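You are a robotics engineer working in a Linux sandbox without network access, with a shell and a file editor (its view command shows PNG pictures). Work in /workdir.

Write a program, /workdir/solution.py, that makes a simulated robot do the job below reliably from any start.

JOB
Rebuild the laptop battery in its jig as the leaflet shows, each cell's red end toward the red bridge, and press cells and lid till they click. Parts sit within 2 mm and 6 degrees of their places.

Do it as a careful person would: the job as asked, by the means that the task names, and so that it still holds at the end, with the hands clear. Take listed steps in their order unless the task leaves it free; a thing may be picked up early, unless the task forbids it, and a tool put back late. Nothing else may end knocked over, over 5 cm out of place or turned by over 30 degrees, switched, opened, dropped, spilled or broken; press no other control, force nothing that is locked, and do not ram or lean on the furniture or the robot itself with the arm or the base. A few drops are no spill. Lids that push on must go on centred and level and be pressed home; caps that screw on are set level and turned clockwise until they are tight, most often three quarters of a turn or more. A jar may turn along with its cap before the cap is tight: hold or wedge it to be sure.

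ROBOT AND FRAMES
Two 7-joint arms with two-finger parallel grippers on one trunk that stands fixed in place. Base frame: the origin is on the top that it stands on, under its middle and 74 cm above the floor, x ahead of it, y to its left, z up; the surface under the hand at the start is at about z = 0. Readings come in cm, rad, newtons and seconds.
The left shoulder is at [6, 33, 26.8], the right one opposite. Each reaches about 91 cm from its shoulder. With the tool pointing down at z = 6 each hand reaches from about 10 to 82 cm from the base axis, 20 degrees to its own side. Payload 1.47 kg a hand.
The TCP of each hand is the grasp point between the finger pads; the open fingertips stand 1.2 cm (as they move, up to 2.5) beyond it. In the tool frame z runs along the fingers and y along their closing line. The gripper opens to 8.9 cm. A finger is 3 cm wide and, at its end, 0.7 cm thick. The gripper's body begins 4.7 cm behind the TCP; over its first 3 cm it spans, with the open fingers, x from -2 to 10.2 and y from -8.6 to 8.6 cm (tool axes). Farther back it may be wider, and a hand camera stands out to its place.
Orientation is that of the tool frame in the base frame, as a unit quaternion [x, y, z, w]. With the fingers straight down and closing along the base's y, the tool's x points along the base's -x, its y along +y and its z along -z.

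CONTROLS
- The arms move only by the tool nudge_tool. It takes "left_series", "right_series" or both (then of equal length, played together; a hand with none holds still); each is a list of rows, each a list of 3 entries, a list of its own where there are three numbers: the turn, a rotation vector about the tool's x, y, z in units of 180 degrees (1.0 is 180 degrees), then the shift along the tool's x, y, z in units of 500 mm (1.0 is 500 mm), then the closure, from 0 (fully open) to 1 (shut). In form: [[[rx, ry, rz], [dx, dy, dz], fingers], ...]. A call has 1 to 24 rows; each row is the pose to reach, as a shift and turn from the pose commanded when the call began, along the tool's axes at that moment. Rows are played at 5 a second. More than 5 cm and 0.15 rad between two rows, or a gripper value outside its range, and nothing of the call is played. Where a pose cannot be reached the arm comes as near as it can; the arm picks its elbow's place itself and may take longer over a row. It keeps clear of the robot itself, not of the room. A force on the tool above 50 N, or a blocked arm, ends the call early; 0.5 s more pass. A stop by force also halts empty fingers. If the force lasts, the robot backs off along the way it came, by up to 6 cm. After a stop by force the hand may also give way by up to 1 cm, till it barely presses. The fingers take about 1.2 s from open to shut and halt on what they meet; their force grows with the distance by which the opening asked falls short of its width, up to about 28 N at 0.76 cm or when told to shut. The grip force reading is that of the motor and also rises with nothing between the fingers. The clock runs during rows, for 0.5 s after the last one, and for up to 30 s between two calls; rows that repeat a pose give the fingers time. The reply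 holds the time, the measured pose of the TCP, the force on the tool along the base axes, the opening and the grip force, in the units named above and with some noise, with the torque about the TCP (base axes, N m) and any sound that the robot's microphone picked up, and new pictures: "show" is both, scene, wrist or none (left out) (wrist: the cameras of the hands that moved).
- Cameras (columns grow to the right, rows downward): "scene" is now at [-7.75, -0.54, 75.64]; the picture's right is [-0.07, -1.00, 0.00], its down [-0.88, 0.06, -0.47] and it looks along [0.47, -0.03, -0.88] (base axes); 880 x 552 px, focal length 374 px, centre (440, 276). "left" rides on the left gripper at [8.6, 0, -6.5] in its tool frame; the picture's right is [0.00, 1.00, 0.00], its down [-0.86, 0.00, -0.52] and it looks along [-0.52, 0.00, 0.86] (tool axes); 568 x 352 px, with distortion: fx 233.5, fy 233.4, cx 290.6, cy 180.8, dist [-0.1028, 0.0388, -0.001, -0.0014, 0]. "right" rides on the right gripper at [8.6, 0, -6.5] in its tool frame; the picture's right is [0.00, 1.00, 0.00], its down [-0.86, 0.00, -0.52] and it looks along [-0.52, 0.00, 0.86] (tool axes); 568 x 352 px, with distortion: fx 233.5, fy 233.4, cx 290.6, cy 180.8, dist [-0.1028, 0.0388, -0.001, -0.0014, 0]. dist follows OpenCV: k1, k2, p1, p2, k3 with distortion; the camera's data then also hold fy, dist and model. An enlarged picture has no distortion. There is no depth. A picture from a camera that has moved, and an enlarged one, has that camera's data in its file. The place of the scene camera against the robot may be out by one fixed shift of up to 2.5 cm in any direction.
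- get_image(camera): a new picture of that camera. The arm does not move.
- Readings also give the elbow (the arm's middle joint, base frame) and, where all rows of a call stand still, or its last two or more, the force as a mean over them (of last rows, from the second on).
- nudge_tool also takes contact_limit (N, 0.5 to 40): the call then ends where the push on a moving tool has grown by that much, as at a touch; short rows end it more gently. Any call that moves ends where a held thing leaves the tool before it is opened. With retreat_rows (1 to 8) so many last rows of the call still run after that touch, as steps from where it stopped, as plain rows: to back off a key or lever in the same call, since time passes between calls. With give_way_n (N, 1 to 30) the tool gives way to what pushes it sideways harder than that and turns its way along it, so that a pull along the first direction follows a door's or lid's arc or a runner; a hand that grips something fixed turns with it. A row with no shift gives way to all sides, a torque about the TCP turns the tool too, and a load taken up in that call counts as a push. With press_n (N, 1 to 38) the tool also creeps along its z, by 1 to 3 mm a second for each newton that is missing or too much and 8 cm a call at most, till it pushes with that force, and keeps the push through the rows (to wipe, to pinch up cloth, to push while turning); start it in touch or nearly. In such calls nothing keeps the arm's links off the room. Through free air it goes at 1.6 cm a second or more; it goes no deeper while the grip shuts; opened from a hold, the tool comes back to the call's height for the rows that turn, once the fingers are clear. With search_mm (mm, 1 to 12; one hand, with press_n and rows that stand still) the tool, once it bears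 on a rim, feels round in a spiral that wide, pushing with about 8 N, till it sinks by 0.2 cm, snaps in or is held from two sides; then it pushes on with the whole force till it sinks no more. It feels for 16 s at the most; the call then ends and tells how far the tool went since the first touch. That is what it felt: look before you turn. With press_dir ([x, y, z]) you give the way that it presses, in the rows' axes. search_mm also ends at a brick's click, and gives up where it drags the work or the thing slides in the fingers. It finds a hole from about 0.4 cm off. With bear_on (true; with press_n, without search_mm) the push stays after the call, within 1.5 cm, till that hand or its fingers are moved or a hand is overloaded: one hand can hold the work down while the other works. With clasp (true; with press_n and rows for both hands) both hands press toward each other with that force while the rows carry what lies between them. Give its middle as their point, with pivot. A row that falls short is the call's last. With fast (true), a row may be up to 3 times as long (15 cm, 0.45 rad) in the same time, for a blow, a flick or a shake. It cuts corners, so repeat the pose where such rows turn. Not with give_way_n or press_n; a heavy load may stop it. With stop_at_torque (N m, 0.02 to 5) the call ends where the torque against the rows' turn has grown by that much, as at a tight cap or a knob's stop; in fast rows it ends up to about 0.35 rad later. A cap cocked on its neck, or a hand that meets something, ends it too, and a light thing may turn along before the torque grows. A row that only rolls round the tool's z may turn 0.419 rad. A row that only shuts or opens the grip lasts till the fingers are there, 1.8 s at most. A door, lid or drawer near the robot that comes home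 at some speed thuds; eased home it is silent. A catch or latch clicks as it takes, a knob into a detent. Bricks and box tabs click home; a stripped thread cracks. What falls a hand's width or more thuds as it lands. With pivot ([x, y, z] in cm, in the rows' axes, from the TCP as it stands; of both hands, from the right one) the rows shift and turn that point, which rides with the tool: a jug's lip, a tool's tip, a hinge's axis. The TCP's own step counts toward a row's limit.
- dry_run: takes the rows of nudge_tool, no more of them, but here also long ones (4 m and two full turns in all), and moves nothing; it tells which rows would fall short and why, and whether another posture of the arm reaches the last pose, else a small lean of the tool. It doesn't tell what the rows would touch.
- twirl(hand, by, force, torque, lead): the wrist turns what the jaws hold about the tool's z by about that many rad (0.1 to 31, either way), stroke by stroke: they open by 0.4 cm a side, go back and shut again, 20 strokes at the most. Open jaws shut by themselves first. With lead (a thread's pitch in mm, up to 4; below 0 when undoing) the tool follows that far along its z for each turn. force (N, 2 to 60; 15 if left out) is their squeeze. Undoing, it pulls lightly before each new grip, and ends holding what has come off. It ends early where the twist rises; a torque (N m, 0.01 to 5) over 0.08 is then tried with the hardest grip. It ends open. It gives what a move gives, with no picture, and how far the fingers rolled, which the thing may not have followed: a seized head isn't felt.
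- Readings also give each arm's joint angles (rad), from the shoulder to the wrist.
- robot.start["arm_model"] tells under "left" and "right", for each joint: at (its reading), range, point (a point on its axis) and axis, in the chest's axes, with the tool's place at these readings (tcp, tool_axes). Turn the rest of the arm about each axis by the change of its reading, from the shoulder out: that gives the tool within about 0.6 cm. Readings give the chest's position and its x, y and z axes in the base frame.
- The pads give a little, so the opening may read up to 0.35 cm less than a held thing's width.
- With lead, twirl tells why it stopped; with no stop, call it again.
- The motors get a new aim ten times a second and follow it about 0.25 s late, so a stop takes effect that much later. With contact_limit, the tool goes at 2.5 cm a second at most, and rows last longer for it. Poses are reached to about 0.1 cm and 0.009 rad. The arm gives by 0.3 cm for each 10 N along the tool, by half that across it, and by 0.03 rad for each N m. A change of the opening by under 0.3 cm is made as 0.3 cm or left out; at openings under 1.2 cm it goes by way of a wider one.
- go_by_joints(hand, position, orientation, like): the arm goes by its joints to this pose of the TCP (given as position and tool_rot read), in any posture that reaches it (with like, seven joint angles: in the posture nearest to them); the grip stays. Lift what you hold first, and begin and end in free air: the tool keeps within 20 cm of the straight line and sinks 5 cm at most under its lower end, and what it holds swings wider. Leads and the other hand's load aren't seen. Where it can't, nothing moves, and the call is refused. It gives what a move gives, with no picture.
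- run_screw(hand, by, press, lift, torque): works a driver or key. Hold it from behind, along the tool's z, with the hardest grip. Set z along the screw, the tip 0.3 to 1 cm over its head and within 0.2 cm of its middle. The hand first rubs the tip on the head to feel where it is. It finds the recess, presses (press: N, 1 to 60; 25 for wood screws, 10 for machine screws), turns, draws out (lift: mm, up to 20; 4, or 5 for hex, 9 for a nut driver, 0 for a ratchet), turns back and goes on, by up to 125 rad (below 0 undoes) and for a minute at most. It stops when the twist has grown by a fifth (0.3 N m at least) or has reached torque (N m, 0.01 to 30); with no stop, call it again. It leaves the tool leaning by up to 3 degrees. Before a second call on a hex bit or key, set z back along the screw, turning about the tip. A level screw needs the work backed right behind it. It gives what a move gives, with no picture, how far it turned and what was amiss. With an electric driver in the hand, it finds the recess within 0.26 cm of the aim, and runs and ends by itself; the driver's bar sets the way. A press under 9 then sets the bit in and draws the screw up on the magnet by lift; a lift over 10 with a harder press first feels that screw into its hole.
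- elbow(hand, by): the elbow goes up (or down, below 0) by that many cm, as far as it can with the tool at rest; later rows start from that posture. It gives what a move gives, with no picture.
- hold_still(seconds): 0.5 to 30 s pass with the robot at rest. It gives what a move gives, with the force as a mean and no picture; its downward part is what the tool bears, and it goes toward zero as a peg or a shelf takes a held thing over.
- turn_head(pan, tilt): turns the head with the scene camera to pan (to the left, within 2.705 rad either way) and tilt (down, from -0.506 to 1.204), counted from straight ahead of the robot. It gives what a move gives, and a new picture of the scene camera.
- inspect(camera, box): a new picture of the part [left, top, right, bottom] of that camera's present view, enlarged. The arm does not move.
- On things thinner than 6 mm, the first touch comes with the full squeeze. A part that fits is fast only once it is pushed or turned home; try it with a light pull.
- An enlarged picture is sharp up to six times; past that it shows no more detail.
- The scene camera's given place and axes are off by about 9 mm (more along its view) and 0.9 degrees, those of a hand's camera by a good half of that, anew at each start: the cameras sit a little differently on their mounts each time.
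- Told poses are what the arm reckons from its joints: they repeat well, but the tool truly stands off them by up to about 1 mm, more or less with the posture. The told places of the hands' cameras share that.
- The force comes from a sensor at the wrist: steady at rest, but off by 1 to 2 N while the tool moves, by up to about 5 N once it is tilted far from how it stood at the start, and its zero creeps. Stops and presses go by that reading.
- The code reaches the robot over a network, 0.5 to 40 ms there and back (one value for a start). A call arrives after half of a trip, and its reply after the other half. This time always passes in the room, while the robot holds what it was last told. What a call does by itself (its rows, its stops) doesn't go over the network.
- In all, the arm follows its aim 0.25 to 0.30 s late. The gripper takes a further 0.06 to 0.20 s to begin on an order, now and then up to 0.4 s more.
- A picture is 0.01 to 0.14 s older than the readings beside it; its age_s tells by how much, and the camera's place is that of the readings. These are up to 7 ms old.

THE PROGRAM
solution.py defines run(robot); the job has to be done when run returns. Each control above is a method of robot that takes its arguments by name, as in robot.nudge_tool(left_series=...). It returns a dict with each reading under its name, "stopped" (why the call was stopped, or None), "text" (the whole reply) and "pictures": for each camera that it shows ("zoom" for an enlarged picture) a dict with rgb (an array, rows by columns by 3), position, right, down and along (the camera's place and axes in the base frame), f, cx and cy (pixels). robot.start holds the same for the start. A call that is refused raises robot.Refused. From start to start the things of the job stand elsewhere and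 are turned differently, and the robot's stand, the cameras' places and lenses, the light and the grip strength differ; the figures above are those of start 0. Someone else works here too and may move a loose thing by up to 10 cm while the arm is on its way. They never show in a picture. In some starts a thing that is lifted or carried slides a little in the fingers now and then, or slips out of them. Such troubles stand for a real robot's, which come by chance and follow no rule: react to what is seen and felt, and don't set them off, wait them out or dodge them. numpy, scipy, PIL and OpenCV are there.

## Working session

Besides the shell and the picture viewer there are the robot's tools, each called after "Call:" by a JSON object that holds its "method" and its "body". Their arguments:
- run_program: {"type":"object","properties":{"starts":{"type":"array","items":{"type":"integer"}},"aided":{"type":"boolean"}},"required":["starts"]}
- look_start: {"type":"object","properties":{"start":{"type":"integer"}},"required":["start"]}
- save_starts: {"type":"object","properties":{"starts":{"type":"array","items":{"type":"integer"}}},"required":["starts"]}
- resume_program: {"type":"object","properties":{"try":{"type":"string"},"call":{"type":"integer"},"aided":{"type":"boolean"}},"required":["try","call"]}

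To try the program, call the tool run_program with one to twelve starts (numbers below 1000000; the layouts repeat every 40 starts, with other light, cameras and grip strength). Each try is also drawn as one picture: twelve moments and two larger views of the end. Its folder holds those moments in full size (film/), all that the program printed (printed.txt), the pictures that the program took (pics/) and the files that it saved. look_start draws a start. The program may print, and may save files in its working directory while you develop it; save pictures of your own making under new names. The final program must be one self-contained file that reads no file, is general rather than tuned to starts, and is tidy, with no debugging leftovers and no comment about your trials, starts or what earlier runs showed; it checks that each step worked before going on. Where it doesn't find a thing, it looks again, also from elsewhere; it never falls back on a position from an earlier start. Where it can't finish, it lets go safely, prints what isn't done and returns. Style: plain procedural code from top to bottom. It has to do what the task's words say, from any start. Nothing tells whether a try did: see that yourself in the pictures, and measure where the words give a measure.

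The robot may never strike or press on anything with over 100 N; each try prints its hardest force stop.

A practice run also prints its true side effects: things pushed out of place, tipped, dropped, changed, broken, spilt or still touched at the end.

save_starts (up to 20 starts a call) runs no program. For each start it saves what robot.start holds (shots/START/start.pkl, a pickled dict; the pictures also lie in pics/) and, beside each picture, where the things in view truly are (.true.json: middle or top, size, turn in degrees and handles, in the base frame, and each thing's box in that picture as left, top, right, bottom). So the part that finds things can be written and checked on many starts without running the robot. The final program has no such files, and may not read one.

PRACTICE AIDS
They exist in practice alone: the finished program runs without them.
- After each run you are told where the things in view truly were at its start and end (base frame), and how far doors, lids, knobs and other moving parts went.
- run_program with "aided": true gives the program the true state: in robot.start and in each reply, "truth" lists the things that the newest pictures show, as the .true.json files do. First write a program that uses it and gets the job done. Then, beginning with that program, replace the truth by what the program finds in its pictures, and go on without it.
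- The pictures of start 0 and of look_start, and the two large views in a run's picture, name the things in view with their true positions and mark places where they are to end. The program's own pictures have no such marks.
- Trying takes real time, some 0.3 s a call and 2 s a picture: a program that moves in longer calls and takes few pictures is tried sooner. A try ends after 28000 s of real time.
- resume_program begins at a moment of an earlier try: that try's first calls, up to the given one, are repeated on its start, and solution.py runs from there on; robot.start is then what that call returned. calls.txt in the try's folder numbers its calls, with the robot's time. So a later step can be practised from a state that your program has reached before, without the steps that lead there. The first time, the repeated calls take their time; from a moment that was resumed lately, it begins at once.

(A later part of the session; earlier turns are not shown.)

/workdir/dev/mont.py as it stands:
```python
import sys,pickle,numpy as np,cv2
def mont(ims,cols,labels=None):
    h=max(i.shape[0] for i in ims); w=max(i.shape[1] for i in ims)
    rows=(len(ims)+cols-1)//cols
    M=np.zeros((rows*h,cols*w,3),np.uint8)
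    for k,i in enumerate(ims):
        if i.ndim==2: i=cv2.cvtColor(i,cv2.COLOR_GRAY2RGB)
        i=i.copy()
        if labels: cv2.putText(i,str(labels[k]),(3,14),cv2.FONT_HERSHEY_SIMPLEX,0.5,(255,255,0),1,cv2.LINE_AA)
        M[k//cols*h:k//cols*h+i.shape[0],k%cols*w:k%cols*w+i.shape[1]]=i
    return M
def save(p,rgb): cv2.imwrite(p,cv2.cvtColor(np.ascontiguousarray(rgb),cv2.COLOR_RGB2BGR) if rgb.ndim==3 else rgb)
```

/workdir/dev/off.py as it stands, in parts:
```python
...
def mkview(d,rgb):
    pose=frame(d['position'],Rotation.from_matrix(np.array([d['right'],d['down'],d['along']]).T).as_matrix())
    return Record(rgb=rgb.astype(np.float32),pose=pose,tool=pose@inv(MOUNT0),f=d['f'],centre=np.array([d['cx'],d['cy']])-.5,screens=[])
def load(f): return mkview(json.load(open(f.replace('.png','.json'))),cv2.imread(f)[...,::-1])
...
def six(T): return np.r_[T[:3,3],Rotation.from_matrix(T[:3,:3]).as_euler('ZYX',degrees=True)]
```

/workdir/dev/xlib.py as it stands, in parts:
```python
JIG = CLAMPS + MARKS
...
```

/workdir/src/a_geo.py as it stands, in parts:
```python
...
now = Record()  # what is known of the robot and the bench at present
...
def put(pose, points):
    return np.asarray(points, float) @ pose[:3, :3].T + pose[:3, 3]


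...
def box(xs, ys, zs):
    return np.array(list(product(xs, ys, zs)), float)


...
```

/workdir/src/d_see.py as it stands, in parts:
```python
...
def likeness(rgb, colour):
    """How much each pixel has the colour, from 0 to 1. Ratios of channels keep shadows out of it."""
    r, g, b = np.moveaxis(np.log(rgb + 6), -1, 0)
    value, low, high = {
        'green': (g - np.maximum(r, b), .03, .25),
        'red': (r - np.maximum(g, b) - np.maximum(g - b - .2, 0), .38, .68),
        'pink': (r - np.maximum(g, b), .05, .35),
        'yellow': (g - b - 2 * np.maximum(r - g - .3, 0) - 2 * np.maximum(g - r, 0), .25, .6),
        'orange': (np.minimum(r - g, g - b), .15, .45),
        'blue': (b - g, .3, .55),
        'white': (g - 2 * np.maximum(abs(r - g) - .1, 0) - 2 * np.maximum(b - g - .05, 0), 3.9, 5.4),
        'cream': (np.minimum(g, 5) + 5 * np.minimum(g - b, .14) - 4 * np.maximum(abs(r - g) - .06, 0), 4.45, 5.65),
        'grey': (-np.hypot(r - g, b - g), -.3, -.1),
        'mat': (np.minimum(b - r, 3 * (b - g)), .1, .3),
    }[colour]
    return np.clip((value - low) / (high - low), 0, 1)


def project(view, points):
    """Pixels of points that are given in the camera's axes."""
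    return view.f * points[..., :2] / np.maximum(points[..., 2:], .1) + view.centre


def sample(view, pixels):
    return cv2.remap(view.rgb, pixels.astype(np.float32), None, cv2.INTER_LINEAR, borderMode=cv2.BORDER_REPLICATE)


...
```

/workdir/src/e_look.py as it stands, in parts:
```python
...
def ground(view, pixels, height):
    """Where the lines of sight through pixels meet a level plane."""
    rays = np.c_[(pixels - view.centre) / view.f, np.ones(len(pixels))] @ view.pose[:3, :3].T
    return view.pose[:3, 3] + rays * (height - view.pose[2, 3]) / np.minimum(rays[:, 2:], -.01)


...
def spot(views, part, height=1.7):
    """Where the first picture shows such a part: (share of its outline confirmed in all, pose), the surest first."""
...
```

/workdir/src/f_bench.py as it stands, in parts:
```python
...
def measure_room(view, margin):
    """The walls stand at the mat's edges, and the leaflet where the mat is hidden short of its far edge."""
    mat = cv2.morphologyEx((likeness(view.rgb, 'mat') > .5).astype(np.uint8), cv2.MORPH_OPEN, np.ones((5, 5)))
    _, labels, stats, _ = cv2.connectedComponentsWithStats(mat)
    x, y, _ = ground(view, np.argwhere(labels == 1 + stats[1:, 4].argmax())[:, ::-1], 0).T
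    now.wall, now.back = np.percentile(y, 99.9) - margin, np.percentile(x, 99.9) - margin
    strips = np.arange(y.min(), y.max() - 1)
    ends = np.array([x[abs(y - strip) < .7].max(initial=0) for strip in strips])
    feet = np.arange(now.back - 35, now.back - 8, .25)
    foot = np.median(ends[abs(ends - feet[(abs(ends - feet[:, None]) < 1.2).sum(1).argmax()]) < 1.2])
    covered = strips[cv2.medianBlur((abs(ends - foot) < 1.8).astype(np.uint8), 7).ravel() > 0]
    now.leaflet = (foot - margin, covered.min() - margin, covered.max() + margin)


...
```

```bash
cd /workdir && cat src/g_take.py src/h_seat.py
```

```text
# ---------------------------------------------------------------- picking up

def lean_of(pose):
    return np.degrees(np.arccos(np.clip(-pose[2, 2], -1, 1)))


def opening_for(grip_faces):
    return max(grip_faces.width + (.7 if grip_faces.width < 4 else 1.1), 1.4)


def bite(grip_faces, held):
    """The length of face that lies between the pads when the part has this pose in the tool."""
    x, _, z = put(held, grip_faces.points).T
    under = (abs(x) < 1.4) & (z < tip(grip_faces.width) - .12)
    return np.hypot(np.ptp(x[under]), np.ptp(z[under])) if under.any() else 0


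def holds(part, pose, view):
    """The ways to take a part, the most promising first."""
    floor = min(put(pose, corners)[:, 2].min() for _, corners in part.shape)
    logs = np.log(view.rgb + 10)
    clutter = np.minimum(np.hypot(cv2.Sobel(logs, -1, 1, 0), cv2.Sobel(logs, -1, 0, 1)).max(2) / 8 * view.f / 200, .3)
    pitches = [turn('y', angle) @ DOWN @ turn('z', flip) for angle in range(0, 360, 15) for flip in (0, 180)]
    found = []
    for pair, twin, pitch in product(part.grips, part.twins[:1 if len(part.twins) < 3 else None], pitches):
        attitude = pair.axes @ pitch
        lean, turned = lean_of(pose @ twin @ attitude), lean_of(attitude)
        if lean > 62 or (turned > 46 if pair.final else turned < 80 or attitude[2, 0] > .1):
            continue
        end = tip(pair.width)
        half = opening_for(pair) / 2
        soles = box(np.linspace(-1.5, 1.5, 9), (-half - .7, -half - .35, -half, half, half + .35, half + .7), [end])
        for aside in (0, .7, -.7, 1.4, -1.4):
            tips = attitude @ shift(aside, 0, -end)
            room = (put(pose @ twin @ tips, soles)[:, 2].min() - floor - (.25 if pair.final else .05)) / np.cos(np.radians(lean))
            deepest = (put(tips, soles)[:, 2].min() - pair.lowest) / np.cos(np.radians(turned)) if pair.final else .6
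            held = inv(tips @ shift(0, 0, min(room, deepest)))
            length = bite(pair, held)
            if length > .45:
                target = pose @ twin @ inv(held)
                pixels = project(view, put(inv(view.pose) @ target, soles))
                cost = ((lean / 25) ** 2 + (turned / 20) ** 2 if pair.final else (lean / 25) ** 2 + 3) + .5 * abs(aside) + 2 / length
                cost += 25 * sample(Record(rgb=clutter), pixels[None]).mean()
                found.append(Record(cost=cost, faces=pair, twin=twin, held=held, target=target))
    return sorted(found, key=lambda hold: hold.cost)


def seat_pose(hand, part, held, seat):
    """Which of its like turns the held part is to have in its seat, and what that costs the arm."""
    twins = [twin for twin in part.twins if lean_of(now.jig @ seat @ twin @ inv(held)) < 50]
    poses = [shift(0, 0, .5) @ now.jig @ seat @ twin @ inv(held) for twin in twins]
    if not twins:
        return None, np.inf
    index, cost = easiest(hand, [(pose, lean_of(pose) / 2 if part is CELL else 0) for pose in poses], low=True)
    return twins[index], cost


def choose_hold(hand, part, pose, view, blocked):
    """The best hold that the arm can reach and that is unlike those already found blocked."""
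    best = Record(cost=np.inf)
    for hold in holds(part, pose, view):
        if hold.cost > best.cost:
            break
        step = [between(hold.target, other) for other in blocked for other in (other, other @ turn('z', 180))]
        if any(abs(way[0]) < .6 and norm(way[3:]) < .5 for way in step):
            continue
        opening = opening_for(hold.faces)
        hold.posture, effort = best_posture(hand, hold.target, opening, low=True)
        hold.cost += effort / 2
        if hold.cost < best.cost and best_posture(hand, hold.target @ shift(0, 0, -6.5), opening, like=hold.posture)[1] < 5:
            best = hold
    if best.cost == np.inf:
        raise Trouble(f'the {hand} hand has no way to take the {part.name}')
    return best


def has_hold(hand, grip_faces):
    return max(grip_faces.width - .4, grip_faces.width / 2) < gap(hand) < grip_faces.width + .25


def close_in(hand, part, pose, views, hold):
    """Stands over a hold, looks again and gives the part's pose from all the pictures."""
    grip(hand, opening_for(hold.faces))
    travel(hand, hold.target @ shift(0, 0, -6.5), like=hold.posture)
    views.append(look(hand, put(pose, bounds(part, 1))))
    pose, share = fit(views, part.shape, pose, part.slack, screens=views[0].others)
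    if min(fit([view], part.shape, pose, [.1] * 3 + [.01] * 3, [.15], views[0].others)[1] for view in views) < .4:
        raise Trouble(f'the {part.name} is not where it was seen')
    return pose


def grasp(hand, part, pose, hold):
    """Goes down on a hold and shuts the fingers. Gives the part's pose in the tool, or None if the way is blocked."""
    target = pose @ hold.twin @ inv(hold.held)
    move(hand, target @ shift(0, 0, -3.5), contact_limit=5)
    if move(hand, target, stride=.2, contact_limit=3)['stopped']:
        move(hand, now.aimed[hand] @ shift(0, 0, tip(gap(hand)) - tip(hold.faces.width) - .05))
    held = inv(tool(hand)) @ pose @ hold.twin
    if bite(hold.faces, held) < min(.6 * bite(hold.faces, hold.held), 1):
        move(hand, target @ shift(0, 0, -6.5))
        return None
    grip(hand, 0)
    if not has_hold(hand, hold.faces):
        grip(hand, opening_for(hold.faces))
        move(hand, target @ shift(0, 0, -6.5))
        raise Trouble(f'the fingers missed the {part.name}')
    return held


def pick_up(part):
    """Finds a loose part and lifts it. Notes it in now.holding."""
    hand, pose, view = find(part)
    view.others, views, blocked = [], [view], []
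    for _ in range(10):
        hold = choose_hold(hand, part, pose, view, blocked)
        first, pose = pose, close_in(hand, part, pose, views, hold)
        views = [view, views[-1]]
        if norm(between(first, pose) * (1, 1, .5, 5, 5, 5)) > .6:
            continue
        hold = choose_hold_again(part, pose, view, hold)
        held = grasp(hand, part, pose, hold)
        if held is not None:
            now.holding = Record(hand=hand, part=part, faces=hold.faces, held=held)
            now.load[hand] = 11 if part is LID else 0
            move(hand, shift(0, 0, 2) @ now.aimed[hand], stride=.5)
            carry(move, shift(0, 0, 3) @ now.aimed[hand] @ shift(0, 0, -3))
            return
        blocked.append(hold.target)
    raise Trouble(f'the fingers cannot get at the {part.name}')


def choose_hold_again(part, pose, view, hold):
    return hold


def carry(motion, pose, **options):
    """Moves the hand that holds the part, and makes sure that it is still there."""
    reply = motion(now.holding.hand, pose, **options)
    if not has_hold(now.holding.hand, now.holding.faces):
        raise Trouble(f'the {now.holding.part.name} slipped out')
    return reply


def let_go():
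    hand = now.holding.hand
    grip(hand, opening_for(now.holding.faces))
    now.holding, now.load[hand] = None, 0


def hand_over():
    """Shows a part that is held by its ends to the other hand, which takes it as the jig needs it."""
    giver, part, held = now.holding.hand, now.holding.part, now.holding.held
    taker, pair = OTHER[giver], part.grips[0]
    park(taker)
    grip(taker, opening_for(pair))
    taken = [inv(pair.axes @ DOWN @ turn('z', flip) @ shift(0, 0, -pair.lowest - tip(pair.width))) for flip in (0, 180)]
    axis = 'x' if part is CELL else 'y'
    poses = [shift(33, 0, 18) @ turn('z', yaw) @ turn(axis, tilt) for yaw in range(0, 360, 30) for tilt in range(-90, 91, 30)]
    poses = [pose for pose in poses if lean_of(pose @ inv(held)) < 105 and (pose @ inv(held))[1, 2] * SIDE[giver] < 0]
    costs = [easiest(taker, [(pose @ inv(way) @ shift(0, 0, -3), lean_of(pose @ inv(way)) / 30) for way in taken]) for pose in poses]
    index, _ = easiest(giver, [(pose @ inv(held), cost) for pose, (_, cost) in zip(poses, costs)])
    pose, way = poses[index], taken[costs[index][0]]
    carry(travel, pose @ inv(held))
    views = [look(giver, put(pose, bounds(part, 1)))]
    views[0].others = views[0].screens
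    hold = Record(faces=pair, twin=np.eye(4), held=way, target=pose @ inv(way), posture=None)
    pose = close_in(taker, part, pose, views, hold)
    held = grasp(taker, part, pose, hold)
    if held is None:
        raise Trouble(f'the other hand cannot get at the {part.name}')
    let_go()
    now.holding = Record(hand=taker, part=part, faces=pair, held=held)
    move(giver, now.aimed[giver] @ shift(0, 0, -8))
    park(giver)


def put_down():
    """Lays what is still held on a bare piece of the mat."""
    hand, part, held = now.holding.hand, now.holding.part, now.holding.held
    if has_hold(hand, now.holding.faces):
        rise(hand)
        park(OTHER[hand])
        view = look('scene', BENCH)
        poses = [now.jig @ shift(x, y, 0) for y in (11, -10.5) for x in (0, 7, -7)]
        bare = [likeness(sample(view, project(view, put(inv(view.pose) @ pose, box(range(-5, 6), range(-3, 4), [0]))[None])), 'mat').mean()
                for pose in poses]
        choices = [(pose @ shift(0, 0, 11) @ turn('z', yaw) @ DOWN, 50 * (1 - share))
                   for pose, share in zip(poses, bare) for yaw in (0, 180)]
        travel(hand, choices[easiest(hand, choices)[0]][0])
        lowest = put(now.aimed[hand] @ held, bounds(part))[:, 2].min()
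        move(hand, shift(0, 0, 1.5 - lowest) @ now.aimed[hand], contact_limit=4)
        move(hand, shift(0, 0, -2.5) @ now.aimed[hand], stride=.2, contact_limit=3)
    let_go()


# ---------------------------------------------------------------- putting in

def watch(hand, seat, part):
    """Brings a hand's camera to where it sees a seat from the end of the jig."""
    swing = 30 if part in (CELL, LID) else 0
    choices = [(aim(hand, put(now.jig @ seat, (0, 0, 1)), distance, SIDE[hand] * (270 - swing - extra), lean), extra / 10 + abs(lean + 25) / 5)
               for distance, lean, extra in product((44,), (-25, -15), (0, 15, 30))]
    grip(hand, OPEN)
    rise(hand)
    travel(hand, choices[easiest(hand, choices)[0]][0])


def look_from_both(hand, part, seat):
    """Pictures of a seat from the working hand and from the other, brought into agreement on the jig's marks."""
    reach = 15 if part in (CELL, LID) else 9
    area = put(now.jig, box(np.clip(seat[0, 3] + np.array([-reach, reach]), -14, 14), (-4.2, 4.2), (1.5, 5)))
    views = [look(hand, area), look(OTHER[hand], area)]
    views[1].screens += views[0].screens
    screens = [(now.jig, WALLS)]
    screens += [(now.jig @ place, [bounds(kind, -.1)]) for kind, place in now.done]
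    if now.holding:
        screens.append((tool(hand) @ now.holding.held, [bounds(part, .1)]))
    jigs = [fit([view], JIG.shape, level(now.jig), (.3, .3, .1, .004, .004, .02), screens=screens) for view in views]
    if max(share for _, share in jigs) < .3:
        raise Trouble('the jig is not where it was')
    now.jig = jigs[0][0]
    views[1].pose = now.jig @ inv(jigs[1][0]) @ views[1].pose
    return views


def sight_held(seat):
    """Measures how the part sits in the fingers, where it may have slid or turned."""
    part, held = now.holding.part, now.holding.held
    views = look_from_both(now.holding.hand, part, seat)
    shape = [(colour, put(held, corners)) for colour, corners in part.shape if colour != 'grey']
    middle = shift(*held[:3, 3])
    shape = [(colour, put(inv(middle), corners)) for colour, corners in shape]
    best, enough = (0, None), .55
    for x, z, angle in sorted(product((0, -.8, .8), (0, .7), (0, -12, 12)), key=lambda trial: np.count_nonzero(trial)):
        guess = views[0].tool @ shift(x, 0, z) @ middle @ turn('y', angle)
        pose, share = fit(views, shape, guess, (1, .2, 1, .02, .3, .02))
        if share > best[0] + .03:
            best = share, pose
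        if best[0] > enough:
            break
    if best[0] < .3:
        raise Trouble(f'the {part.name} cannot be made out in the fingers')
    now.holding.held = inv(views[0].tool) @ best[1] @ inv(middle) @ held


def insert(seat):
    """Lowers the held part into its seat and lets it go there."""
    hand, part = now.holding.hand, now.holding.part
    twin, cost = seat_pose(hand, part, now.holding.held, seat)
    watch(OTHER[hand], seat, part)
    twin, cost = seat_pose(hand, part, now.holding.held, seat)
    if cost == np.inf:
        raise Trouble(f'the {part.name} cannot be put in as it is held')

    def over_seat(height, x=0, y=0):
        return shift(0, 0, height) @ now.jig @ shift(x, y, 0) @ seat @ twin @ inv(now.holding.held)

    rise(hand)
    carry(travel, over_seat(7))
    carry(move, over_seat(part.hover + .3), contact_limit=4)
    for x, y in ((0, 0), (0, 0), (0, .08), (0, -.08), (.08, 0), (-.08, 0), (0, .15), (0, -.15)):
        sight_held(seat)
        if norm(between(tool(hand), over_seat(part.hover + .3)) * (1, 1, .5, 10, 10, 10)) > .7:
            carry(move, over_seat(part.hover + .3), contact_limit=4)
            sight_held(seat)
        carry(move, over_seat(part.hover - .2, x, y))
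        carry(move, over_seat(-.2, x, y), stride=.12, contact_limit=5)
        if put(inv(now.jig @ seat) @ tool(hand) @ now.holding.held, (0, 0, 0))[2] < part.drop:
            let_go()
            move(hand, now.aimed[hand] @ shift(0, 0, -5.5))
            return
        carry(move, over_seat(part.hover + .3))
    raise Trouble(f'the {part.name} does not go in')


def misfit(hand, part, seat):
    """How a part lies off its seat: its largest distance along the jig's axes and its tilt in degrees."""
    views = look_from_both(hand, part, seat)
    shape = [piece for piece in part.shape if piece[0] != 'grey']
    screens = [(now.jig, WALLS)] + [(now.jig @ place, [bounds(kind, -.05)]) for kind, place in now.done if part is not LID]
    pose, share = fit(views, shape, now.jig @ seat, np.array(part.slack) / 2, screens=screens)
    step = between(now.jig @ seat, pose)
    return (step[:3], np.degrees(norm(step[3:]))) if share > .35 else (np.full(3, np.inf), np.inf)


def press(hand, part, seat):
    """Pushes the part home with the shut fingertips, no harder than its click needs."""
    grip(hand, .05)
    attitude = min((turn('z', yaw) @ DOWN for yaw in ((0, 180) if part in (CELL, LID) else (90, 270))),
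                   key=lambda attitude: norm(between(tool(hand), now.jig @ attitude)[3:]))
    for place in part.presses:
        pose = now.jig @ seat @ shift(*place) @ attitude @ shift(0, 0, -tip(0))
        move(hand, shift(0, 0, 2.5) @ pose)
        move(hand, shift(0, 0, -.5) @ pose, stride=.25, contact_limit=3)
        for force in (8, 15, 22, 29, 36) if part.clicks else (8,):
            clicks = now.clicks
            move(hand, now.aimed[hand], rest=4, press_n=force)
            if now.clicks > clicks:
                break
        move(hand, shift(0, 0, 2.5) @ pose)
    move(hand, shift(0, 0, 5) @ pose)


def fit_part(part, seat):
    """One step of the leaflet, with its checks."""
    pick_up(part)
    if not now.holding.faces.final:
        hand_over()
    hand, clicks = now.holding.hand, now.clicks
    insert(seat)
    off, tilt = misfit(hand, part, seat)
    if abs(off[:2]).max() > .3 or off[2] > .8 or tilt > 5:
        now.places[part.name].insert(0, put(now.jig @ seat, (0, 0, 0)))
        raise Trouble(f'the {part.name} lies askew')
    if part.clicks or off[2] > .15:
        press(hand, part, seat)
        off, tilt = misfit(hand, part, seat)
    if abs(off).max() > .25 or part.clicks and now.clicks == clicks:
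        now.places[part.name].insert(0, put(now.jig @ seat, (0, 0, 0)))
        raise Trouble(f'the {part.name} is not home')


def run(robot):
    begin(robot)
    try:
        get_bearings()
        work()
    except Trouble as trouble:
        print('Giving up:', trouble)


def work():
    for part, seat in STEPS[len(now.done):]:
        for attempt in range(6):
            try:
                fit_part(part, seat)
                break
            except Trouble as trouble:
                print(f'{trouble}; trying again')
                if now.holding:
                    put_down()
        else:
            raise Trouble(f'the {part.name} could not be fitted')
        now.done.append((part, seat))
    for hand in SIDE:
        park(hand)
```

```bash
cd /workdir && cat dev/debug.py dev/off.py dev/v.py dev/t9.py dev/build.sh; ls shots/0 shots/0/pics runs runs/012
```

```text
# ================= development wrapper (not in the final program) =================
import pickle, time, traceback, os, json
np.set_printoptions(precision=3, suppress=True, linewidth=170)
DBG = Record(n=0, fits=[], log=open('calls.log', 'w'))
def six(T): return np.r_[T[:3,3],Rotation.from_matrix(T[:3,:3]).as_euler('ZYX',degrees=True)]
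def dif(A, B): d = between(A, B); return np.r_[d[:3], np.degrees(d[3:])]
_call = call
def call(control, **a):
    DBG.n += 1
    try: r = _call(control, **a)
    except Exception as e:
        print(f'#{DBG.n} {control} REFUSED {e}'); raise
    DBG.log.write(f'#{DBG.n} {control} { {k: (v if "series" not in k else np.r_[v[-1][0], np.array(v[-1][1]) * 50, v[-1][2]]) for k, v in a.items()} }\n{r["text"]}\n'); DBG.log.flush()
    return r
def checkpoint(name):
    pickle.dump((DBG.n, {k: v for k, v in vars(now).items() if k not in ('robot', 'readings')}), open(f'cp_{name}.pkl', 'wb'))
    print(f'== checkpoint {name} at call {DBG.n}')
def restore(robot, path):
    DBG.n, d = pickle.load(open(path, 'rb')); vars(now).update(d); now.robot, now.readings = robot, dict(robot.start)
def draw(view,shape,pose,screens=(),reach=.1,gain=1.3,im=None):
    if im is None: im=(255*(np.clip(view.rgb,0,255)/255)**(1/gain)).astype(np.uint8)
    P,N,ok=edges(view,shape,pose,reach,list(screens)+view.screens)
    m=(P*N).sum(1)
    for p,o,e,z in zip(project(view,P),ok,m,P[:,2]):
        c=(255,0,255) if not o else (0,255,255) if abs(e)<max(.06,1.2*z/view.f) else (255,255,0)
        cv2.circle(im,tuple((p*16).astype(int)),18,c,-1,cv2.LINE_AA,4)
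    return im
def show(tag, views, shape, pose, screens=()):
    for k, v in enumerate(views):
        cv2.imwrite(f'fit_{DBG.n:04d}_{tag}_{k}.jpg', draw(v, shape, pose, screens)[..., ::-1])
def keep(tag, **d):
    d = {k: ([Record(**{**vars(x), 'rgb': x.rgb.astype(np.uint8)}) for x in v] if k == 'views' else v) for k, v in d.items()}
    pickle.dump(d, open(f'keep_{DBG.n:04d}_{tag}.pkl', 'wb'))
"""offline helpers"""
import sys,glob,json,pickle,time
sys.path.insert(0,'/workdir/dev')
for f in sorted(glob.glob('/workdir/src/*.py')): exec(compile(open(f).read(),f,'exec'))
from mont import mont,save
np.set_printoptions(precision=3, suppress=True, linewidth=170)
MOUNT0=frame((8.63,0,-6.48),np.array([[0,1,0],[-.8561,0,-.5168],[-.5168,0,.8561]]).T)
def mkview(d,rgb):
    pose=frame(d['position'],Rotation.from_matrix(np.array([d['right'],d['down'],d['along']]).T).as_matrix())
    return Record(rgb=rgb.astype(np.float32),pose=pose,tool=pose@inv(MOUNT0),f=d['f'],centre=np.array([d['cx'],d['cy']])-.5,screens=[])
def load(f): return mkview(json.load(open(f.replace('.png','.json'))),cv2.imread(f)[...,::-1])
def draw(view,shape,pose,screens=(),reach=.1,gain=1.3,up=1,im=None):
    if im is None: im=cv2.resize((255*(np.clip(view.rgb,0,255)/255)**(1/gain)).astype(np.uint8),None,fx=up,fy=up,interpolation=cv2.INTER_CUBIC)
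    P,N,ok=edges(view,shape,pose,reach,list(screens)+view.screens)
    m=(P*N).sum(1)
    for p,o,e,z in zip(project(view,P),ok,m,P[:,2]):
        c=(255,0,255) if not o else (0,255,255) if abs(e)<max(.06,1.2*z/view.f) else (255,255,0)
        cv2.circle(im,tuple((((p+.5)*up-.5)*16).astype(int)),20,c,-1,cv2.LINE_AA,4)
    return im
def six(T): return np.r_[T[:3,3],Rotation.from_matrix(T[:3,:3]).as_euler('ZYX',degrees=True)]
import sys,glob
sys.path.insert(0,'/workdir/dev')
from mont import *
# v.py run cols pattern... (pattern may end with @a:b)
run=sorted(glob.glob('/workdir/runs/*'))[-1] if sys.argv[1]=='-' else glob.glob('/workdir/runs/'+sys.argv[1]+'*')[0]
fs=[]
for p in sys.argv[3:]:
    p,_,sl=p.partition('@'); f=sorted(glob.glob(run+'/'+p))
    fs+=eval('f['+(sl or ':')+']')
print(run,len(fs))
save('/workdir/view/a.png',mont([cv2.imread(f)[...,::-1] for f in fs],int(sys.argv[2]),[f.split('/')[-1] for f in fs]))
exec(open('/workdir/dev/off.py').read())
for s in range(40):
    st=pickle.load(open(f'shots/{s}/start.pkl','rb')); p=st['pictures']['scene']; v=mkview(p,cv2.GaussianBlur(p['rgb'].astype(np.float32),(0,0),.7))
    T={t['name']:t for t in json.load(open(f'shots/{s}/pics/000_scene.true.json'))['things']}
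    c=T['battery shell']['centre']; t=time.time()
    measure_room(v,0); r=spot([v],JIG)
    J=r[0][1] if r else np.eye(4)
    print(s,'dist' in p,np.array([now.wall-J[1,3],now.back-J[0,3],now.leaflet[0]-J[0,3],now.leaflet[1]-J[1,3],now.leaflet[2]-J[1,3]]).round(1),[round(a,2) for a,_ in r[:2]],(six(J)-[c[0],c[1],0,-90,0,0]).round(1),round(time.time()-t,1))
#!/bin/bash
# build.sh [experiment file]
cd /workdir; cat src/*.py > solution.py
if [ -n "$1" ]; then cat dev/debug.py "$@" >> solution.py; fi
python3 -m py_compile solution.py
runs:
003_start3
004_start3
005_start3
006_start3
007_start32
008_start4
009_start4
010_start4
011_start4
012_start4

shots/0:
pics
start.pkl

shots/0/pics:
000_left.json
000_left.png
000_left.true.json
000_right.json
000_right.png
000_right.true.json
000_scene.json
000_scene.png
000_scene.true.jsonls: cannot access 'runs/012': No such file or directory
```

View /workdir/start0/pics/000_scene.png

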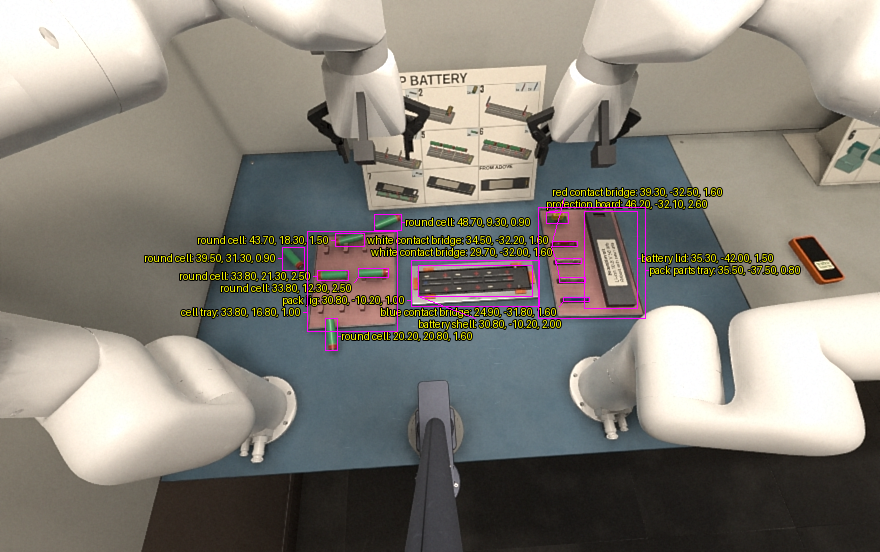

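```bash
cd /workdir && cat dev/mont.py && cat > dev/t10.py <<'EOF'
exec(open('/workdir/dev/off.py').read())
ims=[];L=[]
for s in (0,9,15,16,20,3,4,32,27):
    st=pickle.load(open(f'shots/{s}/start.pkl','rb')); ims.append(st['pictures']['scene']['rgb']);L.append(str(s))
save('view/a.png',mont(ims,3,L))
for s in range(40):
    st=pickle.load(open(f'shots/{s}/start.pkl','rb')); p=st['pictures']['scene']; v=mkview(p,cv2.GaussianBlur(p['rgb'].astype(np.float32),(0,0),.7))
    pts=box(np.arange(8,20,1.),np.r_[np.arange(-18,-6,1.),np.arange(6,18,1.)],[0])
    c=np.median(sample(v,project(v,put(inv(v.pose),pts))[None])[0],0)
    w=v.rgb.reshape(-1,3); w=w[(w[:,1]>150)&(w.max(1)<245)]
    l=np.log(c+6); lw=np.median(np.log(w+6),0)
    print(s,c.round(),(l-l[1]).round(2)[[0,2]],'white',(lw-lw[1]).round(2)[[0,2]], 'rel',((l-l[1])-(lw-lw[1])).round(2)[[0,2]])
EOF
python3 dev/t10.py
```

```text
import sys,pickle,numpy as np,cv2
def mont(ims,cols,labels=None):
    h=max(i.shape[0] for i in ims); w=max(i.shape[1] for i in ims)
    rows=(len(ims)+cols-1)//cols
    M=np.zeros((rows*h,cols*w,3),np.uint8)
    for k,i in enumerate(ims):
        if i.ndim==2: i=cv2.cvtColor(i,cv2.COLOR_GRAY2RGB)
        i=i.copy()
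        if labels: cv2.putText(i,str(labels[k]),(3,14),cv2.FONT_HERSHEY_SIMPLEX,0.5,(255,255,0),1,cv2.LINE_AA)
        M[k//cols*h:k//cols*h+i.shape[0],k%cols*w:k%cols*w+i.shape[1]]=i
    return M
def save(p,rgb): cv2.imwrite(p,cv2.cvtColor(np.ascontiguousarray(rgb),cv2.COLOR_RGB2BGR) if rgb.ndim==3 else rgb)
0 [ 99. 118. 127.] [-0.17  0.07] white [ 0.06 -0.08] rel [-0.23  0.15]
1 [ 90. 111. 126.] [-0.2   0.12] white [ 0.02 -0.04] rel [-0.22  0.16]
2 [71. 86. 98.] [-0.18  0.12] white [ 0.05 -0.03] rel [-0.23  0.16]
3 [ 78.  99. 112.] [-0.22  0.12] white [ 0.01 -0.03] rel [-0.22  0.14]
4 [ 97. 117. 130.] [-0.18  0.1 ] white [ 0.04 -0.06] rel [-0.22  0.16]
5 [ 76.  97. 115.] [-0.23  0.17] white [-0.    0.01] rel [-0.23  0.16]
6 [ 75.  95. 108.] [-0.22  0.13] white [-0.   -0.02] rel [-0.22  0.15]
7 [ 72.  92. 106.] [-0.23  0.14] white [-0.   -0.01] rel [-0.22  0.14]
8 [ 84. 107. 124.] [-0.23  0.14] white [-0.   -0.02] rel [-0.23  0.16]
9 [ 90. 106. 114.] [-0.16  0.07] white [ 0.07 -0.08] rel [-0.22  0.15]
10 [ 83. 104. 120.] [-0.22  0.13] white [ 0.01 -0.04] rel [-0.23  0.17]
11 [ 80. 102. 121.] [-0.22  0.17] white [0.   0.01] rel [-0.22  0.15]
12 [ 74.  95. 111.] [-0.24  0.15] white [-0.   -0.01] rel [-0.24  0.16]
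13 [ 81. 101. 112.] [-0.2  0.1] white [ 0.02 -0.03] rel [-0.22  0.13]
14 [ 79. 105. 125.] [-0.27  0.17] white [-0.03  0.  ] rel [-0.24  0.17]
15 [ 87. 100. 108.] [-0.14  0.07] white [ 0.1 -0.1] rel [-0.23  0.17]
16 [ 77. 100. 117.] [-0.24  0.15] white [-0.01  0.01] rel [-0.23  0.15]
17 [ 99. 122. 131.] [-0.2   0.07] white [ 0.02 -0.04] rel [-0.22  0.12]
18 [ 87. 109. 121.] [-0.22  0.1 ] white [ 0.01 -0.06] rel [-0.23  0.16]
19 [ 85. 109. 121.] [-0.23  0.1 ] white [ 0.01 -0.06] rel [-0.24  0.16]
20 [80. 94. 99.] [-0.15  0.04] white [ 0.06 -0.1 ] rel [-0.22  0.14]
21 [ 87. 112. 121.] [-0.24  0.07] white [-0.01 -0.07] rel [-0.23  0.14]
22 [ 76.  96. 101.] [-0.22  0.05] white [ 0.01 -0.04] rel [-0.23  0.1 ]
23 [ 84. 106. 119.] [-0.22  0.11] white [ 0.02 -0.06] rel [-0.24  0.17]
24 [ 89. 105. 106.] [-0.15  0.01] white [ 0.06 -0.1 ] rel [-0.22  0.11]
25 [ 75.  92. 102.] [-0.19  0.09] white [ 0.03 -0.05] rel [-0.22  0.14]
26 [ 86. 106. 116.] [-0.2   0.08] white [ 0.04 -0.05] rel [-0.24  0.13]
27 [ 80.  99. 113.] [-0.2   0.13] white [ 0.02 -0.02] rel [-0.22  0.15]
28 [ 83. 107. 128.] [-0.25  0.17] white [-0.02 -0.01] rel [-0.23  0.18]
29 [ 89. 107. 116.] [-0.18  0.08] white [ 0.04 -0.07] rel [-0.22  0.15]
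30 [ 85. 105. 125.] [-0.2   0.16] white [ 0.03 -0.01] rel [-0.23  0.17]
31 [ 83. 102. 111.] [-0.19  0.09] white [ 0.03 -0.05] rel [-0.22  0.14]
32 [ 81.  97. 109.] [-0.17  0.11] white [ 0.04 -0.03] rel [-0.21  0.14]
33 [ 86. 107. 119.] [-0.21  0.1 ] white [ 0.02 -0.07] rel [-0.23  0.17]
34 [ 80. 101. 112.] [-0.22  0.1 ] white [ 0.01 -0.06] rel [-0.23  0.16]
35 [ 73.  97. 119.] [-0.26  0.2 ] white [-0.02  0.02] rel [-0.24  0.18]
36 [ 71.  92. 108.] [-0.23  0.15] white [-0.01  0.  ] rel [-0.22  0.15]
37 [ 92. 113. 128.] [-0.19  0.12] white [ 0.02 -0.04] rel [-0.21  0.16]
38 [ 99. 123. 135.] [-0.2   0.09] white [ 0.01 -0.07] rel [-0.22  0.16]
39 [73. 90. 99.] [-0.2   0.09] white [ 0.02 -0.05] rel [-0.22  0.14]
```

View /workdir/view/a.png

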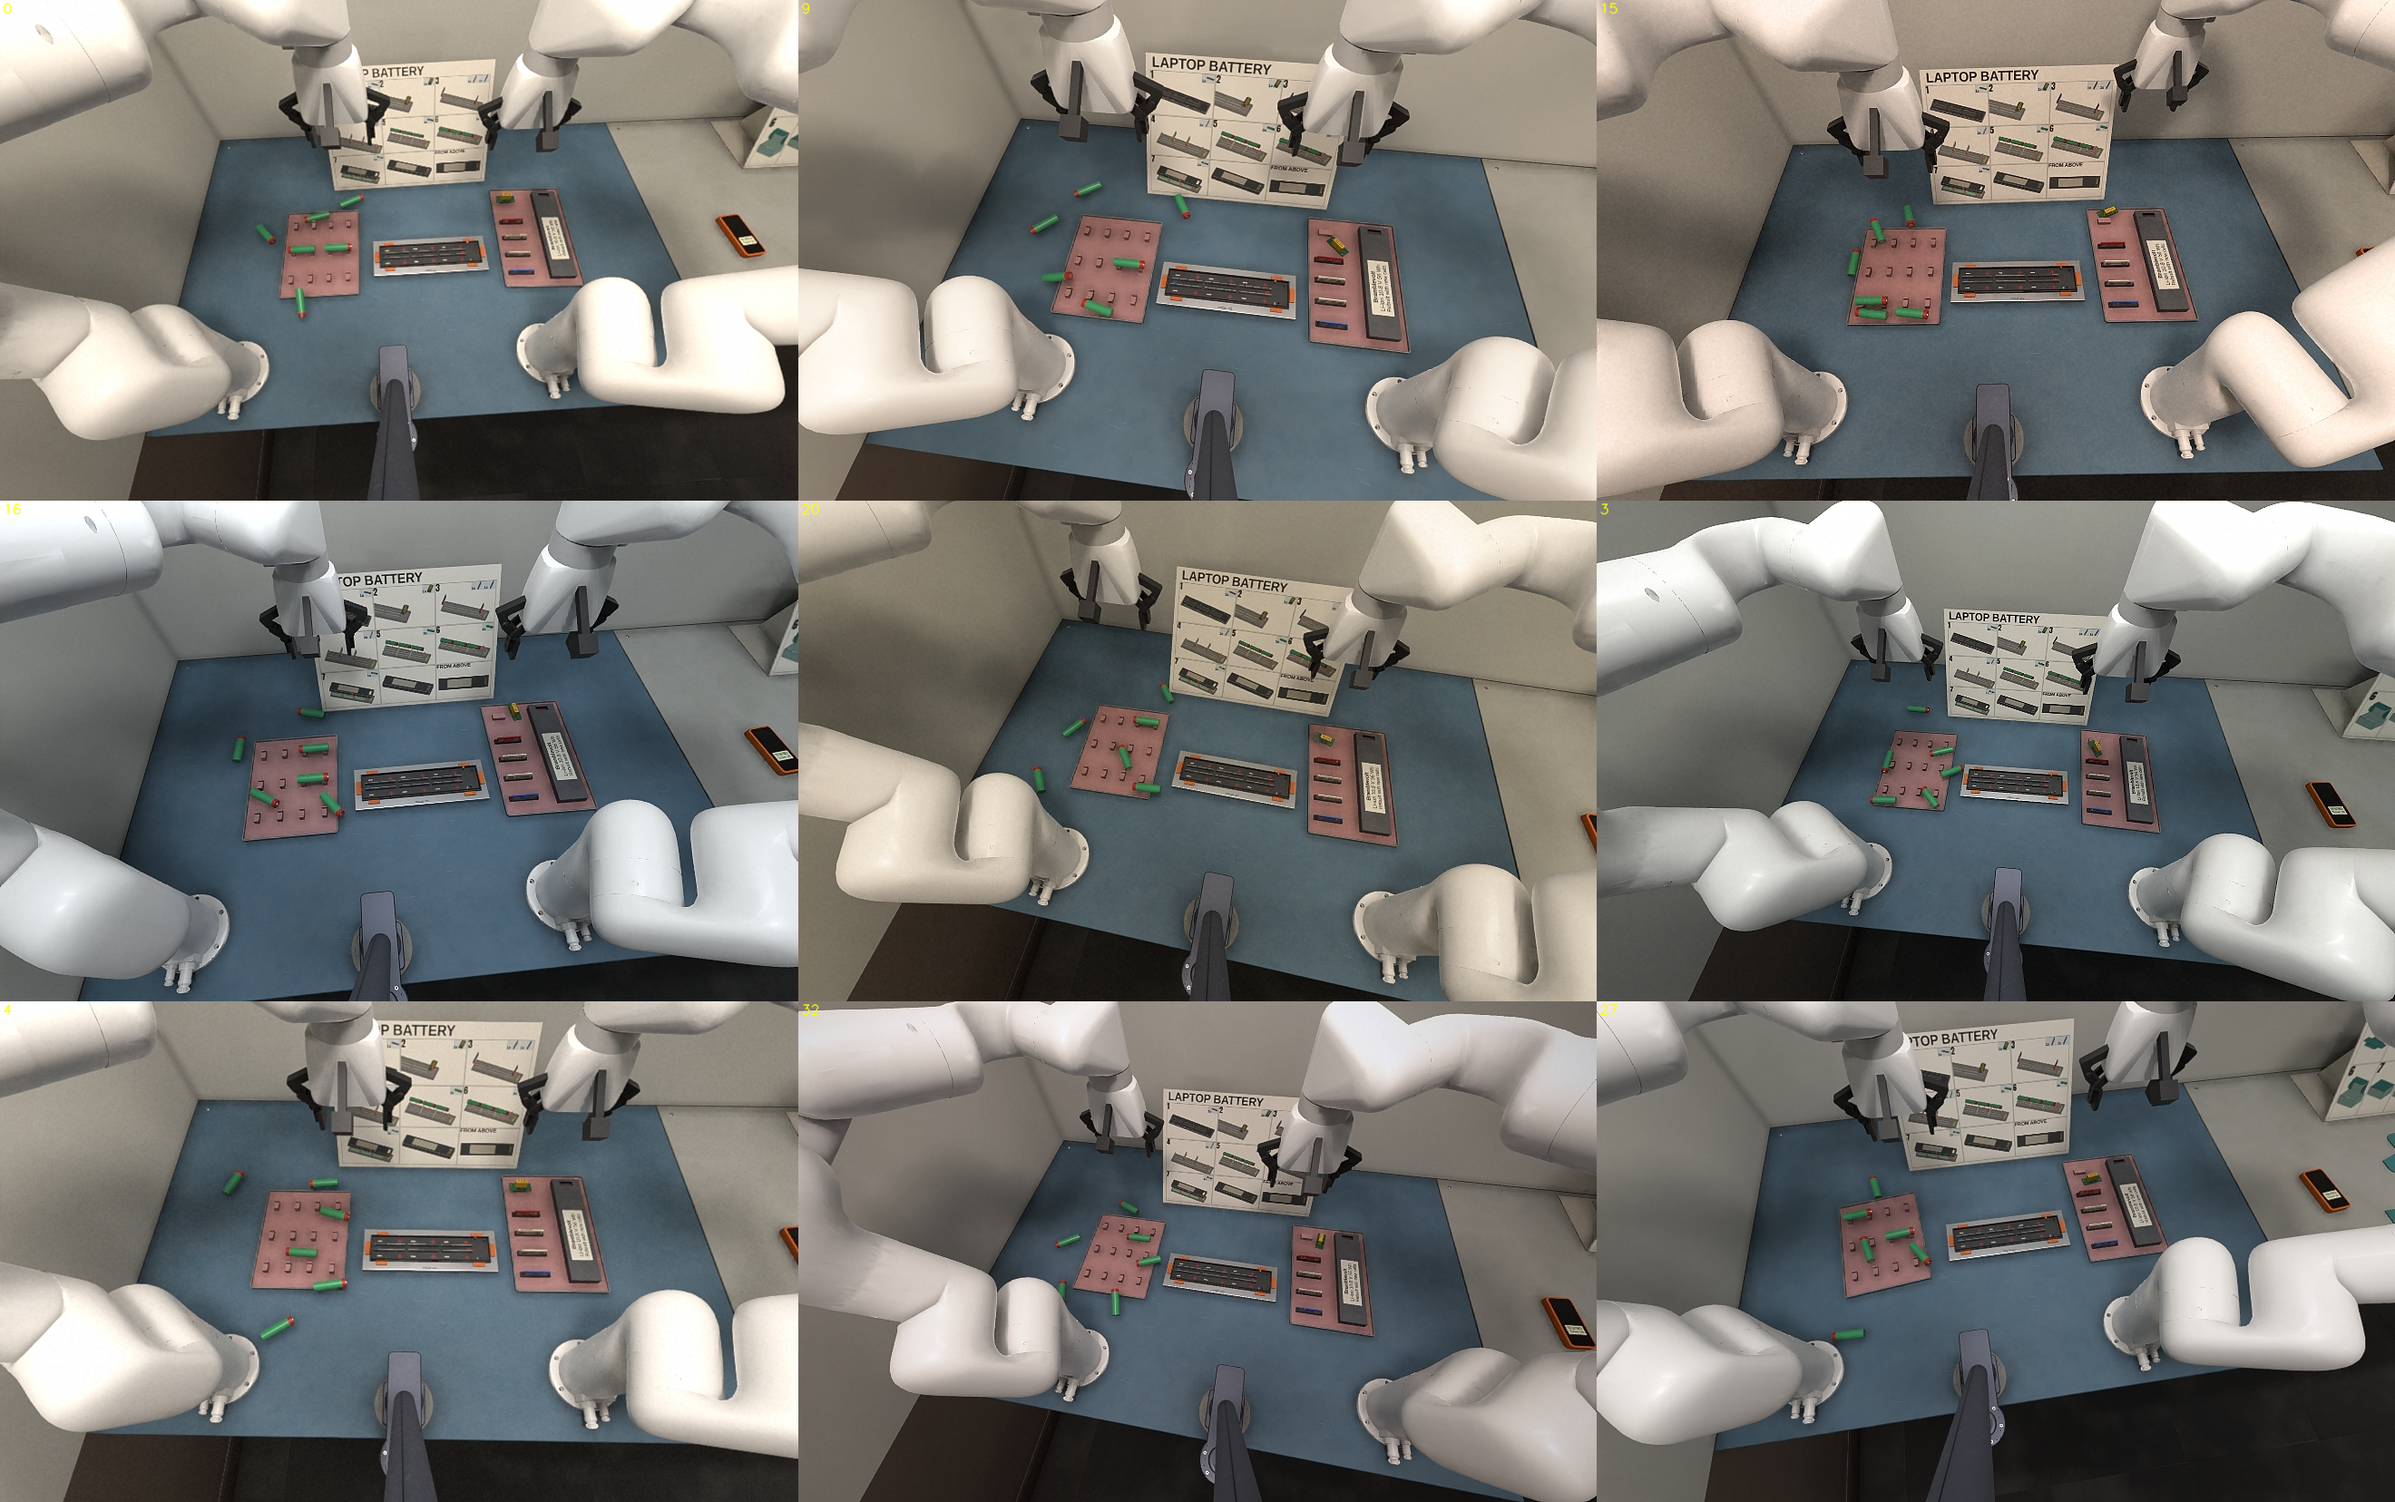

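```bash
cd /workdir && python3 - <<'EOF'
import re
p='src/d_see.py'; s=open(p).read()
s=s.replace("'mat': (np.minimum(b - r, 3 * (b - g)), .1, .3),","'mat': (np.minimum(b - r, 4 * (b - g)), .1, .3),")
open(p,'w').write(s)
p='src/f_bench.py'; s=open(p).read()
s=s.replace("""    mat = cv2.morphologyEx((likeness(view.rgb, 'mat') > .5).astype(np.uint8), cv2.MORPH_OPEN, np.ones((5, 5)))
    _, labels, stats, _ = cv2.connectedComponentsWithStats(mat)
    x, y, _ = ground(view, np.argwhere(labels == 1 + stats[1:, 4].argmax())[:, ::-1], 0).T
""","""    mat = cv2.morphologyEx((likeness(view.rgb, 'mat') > .5).astype(np.uint8), cv2.MORPH_OPEN, np.ones((5, 5)))
    _, labels, stats, _ = cv2.connectedComponentsWithStats(mat)
    x, y, _ = ground(view, np.argwhere((mat > 0) & (stats[labels, 4] > mat.sum() / 30))[:, ::-1], 0).T
""")
open(p,'w').write(s)
EOF
cat > dev/t9.py <<'EOF'
exec(open('/workdir/dev/off.py').read())
for s in range(40):
    st=pickle.load(open(f'shots/{s}/start.pkl','rb')); p=st['pictures']['scene']; v=mkview(p,cv2.GaussianBlur(p['rgb'].astype(np.float32),(0,0),.7))
    w=v.rgb[(v.rgb[...,1]>150)&(v.rgb.max(2)<245)]; v.rgb*=np.median(w[:,1:2]/w,0)
    T={t['name']:t for t in json.load(open(f'shots/{s}/pics/000_scene.true.json'))['things']}
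    c=T['battery shell']['centre']; t=time.time()
    measure_room(v,0); r=spot([v],JIG)
    J=r[0][1] if r else np.eye(4)
    print(s,np.array([now.wall-c[1],now.back-c[0],now.leaflet[0]-c[0],now.leaflet[1]-c[1],now.leaflet[2]-c[1]]).round(1),[round(float(a),2) for a,_ in r[:2]],(six(J)-[c[0],c[1],0,-90,0,0]).round(1),round(time.time()-t,1))
EOF
python3 dev/t9.py
```

```text
0 [ 58.8  43.4  22.2 -18.   23. ] [0.21, 0.09] [ -2.1  -0.7   5.7 184.6   2.8   4.2] 0.5
1 [ 61.9  45.5  23.9 -21.7  21.3] [0.21, 0.1] [  0.5  -0.2   2.4 183.2   3.4  -3. ] 0.7
2 [ 62.6  46.5  23.9 -18.9  17.1] [0.11, 0.1] [ -4.3   1.5   0.9 157.8   0.2   1.1] 0.6
3 [ 56.3  42.   19.6 -21.4  17.6] [0.24, 0.09] [ -3.6  -3.    6.4 182.1   4.9   4.4] 0.4
4 [ 59.1  43.5  22.  -21.6  20.4] [0.16, 0.11] [ -3.8   0.    0.1 162.    0.4   5.7] 0.6
5 [ 61.4  44.4  22.8 -16.9  17.1] [0.11, 0.1] [ -5.2   1.9   0.  156.    0.4  -0.5] 0.7
6 [ 60.2  42.9  21.2 -19.3  19.7] [0.73, 0.5] [-0.2  0.8 -1.1 -0.6  0.3 -1.3] 0.6
7 [ 60.4  47.   24.3 -23.5  17.5] [0.14, 0.11] [ 2.7 25.5 -5.4  4.9 -2.7  1.3] 0.5
8 [ 58.5  42.4  21.3 -20.2  21.8] [0.13, 0.11] [  4.4  25.3  -2.  -17.4   0.2   0. ] 0.4
9 [ 59.1  42.9  21.7 -20.9  20.1] [0.56, 0.12] [ -1.5  -0.3   0.8 180.7   0.4  -1.1] 0.5
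10 [ 58.5  42.7  21.1 -21.1  19.9] [0.5, 0.16] [ -1.4  -1.3   0.8 179.6   0.7  -3.1] 0.5
11 [ 62.2  46.   24.2 -19.   23. ] [0.68, 0.14] [0.5 1.  1.8 0.4 0.4 3.3] 0.6
12 [ 57.3  46.3  24.2 -20.4  20.6] [0.74, 0.15] [ 1.6 -2.4  1.  -1.1 -0.3  3. ] 0.5
13 [ 59.7  44.9  24.1 -22.2  18.8] [0.51, 0.25] [  1.4  -0.2  -0.3 180.   -0.1  -4.2] 0.5
14 [ 63.4  41.9  21.  -16.4  25.6] [0.11, 0.11] [  3.1 -18.3  -0.5 221.6  -1.3   0.9] 0.5
15 [ 59.2  41.   20.  -21.9  19.1] [0.18, 0.11] [ -5.9  -0.2   4.  166.9   0.1   4.6] 0.6
16 [ 61.1  40.8  20.4 -59.3  21.7] [0.29, 0.15] [-1.3  1.4  1.8 -2.7  5.8  0.2] 0.7
17 [ 62.1  45.8  23.5 -15.8  25.2] [0.18, 0.11] [ -0.6   1.6   2.  176.4  -5.5  -0.2] 0.6
18 [ 61.4  41.8  20.2 -15.9  20.1] [0.68, 0.14] [-2.5  1.1  1.3  1.1  0.5  3.2] 0.6
19 [ 62.4  45.   23.4 -19.4  22.6] [0.54, 0.1] [ -0.2   1.3   1.4 179.2  -0.7  -2.2] 0.6
20 [ 60.2  42.   20.7 -20.6  19.4] [0.16, 0.1] [ -5.9   1.    0.8 162.9   0.3   0.4] 0.6
21 [ 58.4  42.3  21.1 -27.6  13.4] [0.76, 0.1] [-0.7 -0.9 -0.1  0.5  0.4  3.5] 0.6
22 [ 61.6  43.6  21.5 -18.2  21.8] [0.5, 0.5] [ -1.8   0.9   1.7 180.8   0.3  -2.4] 0.6
23 [ 59.1  44.4  22.3 -23.7  19.3] [0.21, 0.1] [ -0.8  -1.8   2.4 183.6   5.3  -3.2] 0.7
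24 [ 62.1  43.6  22.7 -19.3  22.7] [0.72, 0.53] [-0.8  1.5  1.1  0.4  0.2  2.5] 0.5
25 [ 59.2  42.1  20.6 -18.2  23.8] [0.22, 0.12] [ -5.1  -2.    7.8 183.3   2.9   3.3] 0.6
26 [ 58.7  44.7  21.1 -22.5  19.5] [0.64, 0.14] [-0.7 -1.4  0.8  0.8 -0.8  3.5] 0.6
27 [ 60.4  44.3  23.2 -20.4  21.6] [0.7, 0.14] [ 0.3  0.5  1.  -0.1 -0.3  3.6] 0.6
28 [ 61.5  45.9  23.9 -16.8  20.2] [0.52, 0.1] [  2.3   1.7  -0.1 180.3  -0.6  -2.9] 0.6
29 [ 63.   49.   25.9 -19.1  12.9] [0.22, 0.17] [ 1.6  0.7  6.  -4.9  7.7 -4.1] 0.6
30 [ 61.9  46.7  24.1 -10.7  23.3] [0.14, 0.13] [  3.2   0.9   2.  195.9   1.3   0.8] 0.5
31 [ 59.8  43.   20.7 -10.6  31.4] [0.14, 0.12] [  3.4   0.9   0.6 199.1  -1.4  -2.5] 0.6
32 [ 55.4  43.   21.1 -24.5  16.5] [0.73, 0.2] [-1.2 -2.9  0.6 -0.1 -1.8  2.5] 0.6
33 [ 60.4  44.5  22.7 -18.7  22.3] [0.24, 0.09] [  1.7   1.4   0.1 181.9   4.5  -3.9] 0.7
34 [ 59.   43.1  21.2 -21.6  19.4] [0.48, 0.27] [-0.5 -0.7  0.4 -1.   3.   3.4] 0.6
35 [ 64.1  44.2  22.9 -11.5  30.5] [0.18, 0.1] [ -0.2   4.   -4.9 170.7  -2.8  -0.2] 0.6
36 [ 61.4  43.1  22.1 -19.2  21.8] [0.11, 0.1] [  2.    2.1   1.9 196.1   0.8   0. ] 0.6
37 [ 60.8  45.5  22.1 -11.9  31.1] [0.2, 0.13] [ -2.2  -0.3   7.4 182.5   4.4   1.5] 0.5
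38 [ 63.4  45.6  24.9 -16.4  24.6] [0.41, 0.12] [  1.    2.    1.6 180.8  -0.5  -2.5] 0.6
39 [ 58.3  44.1  21.8 -19.3  19.7] [0.66, 0.18] [ 1.1 -1.1 -0.2  0.2  0.1  3.9] 0.6
```

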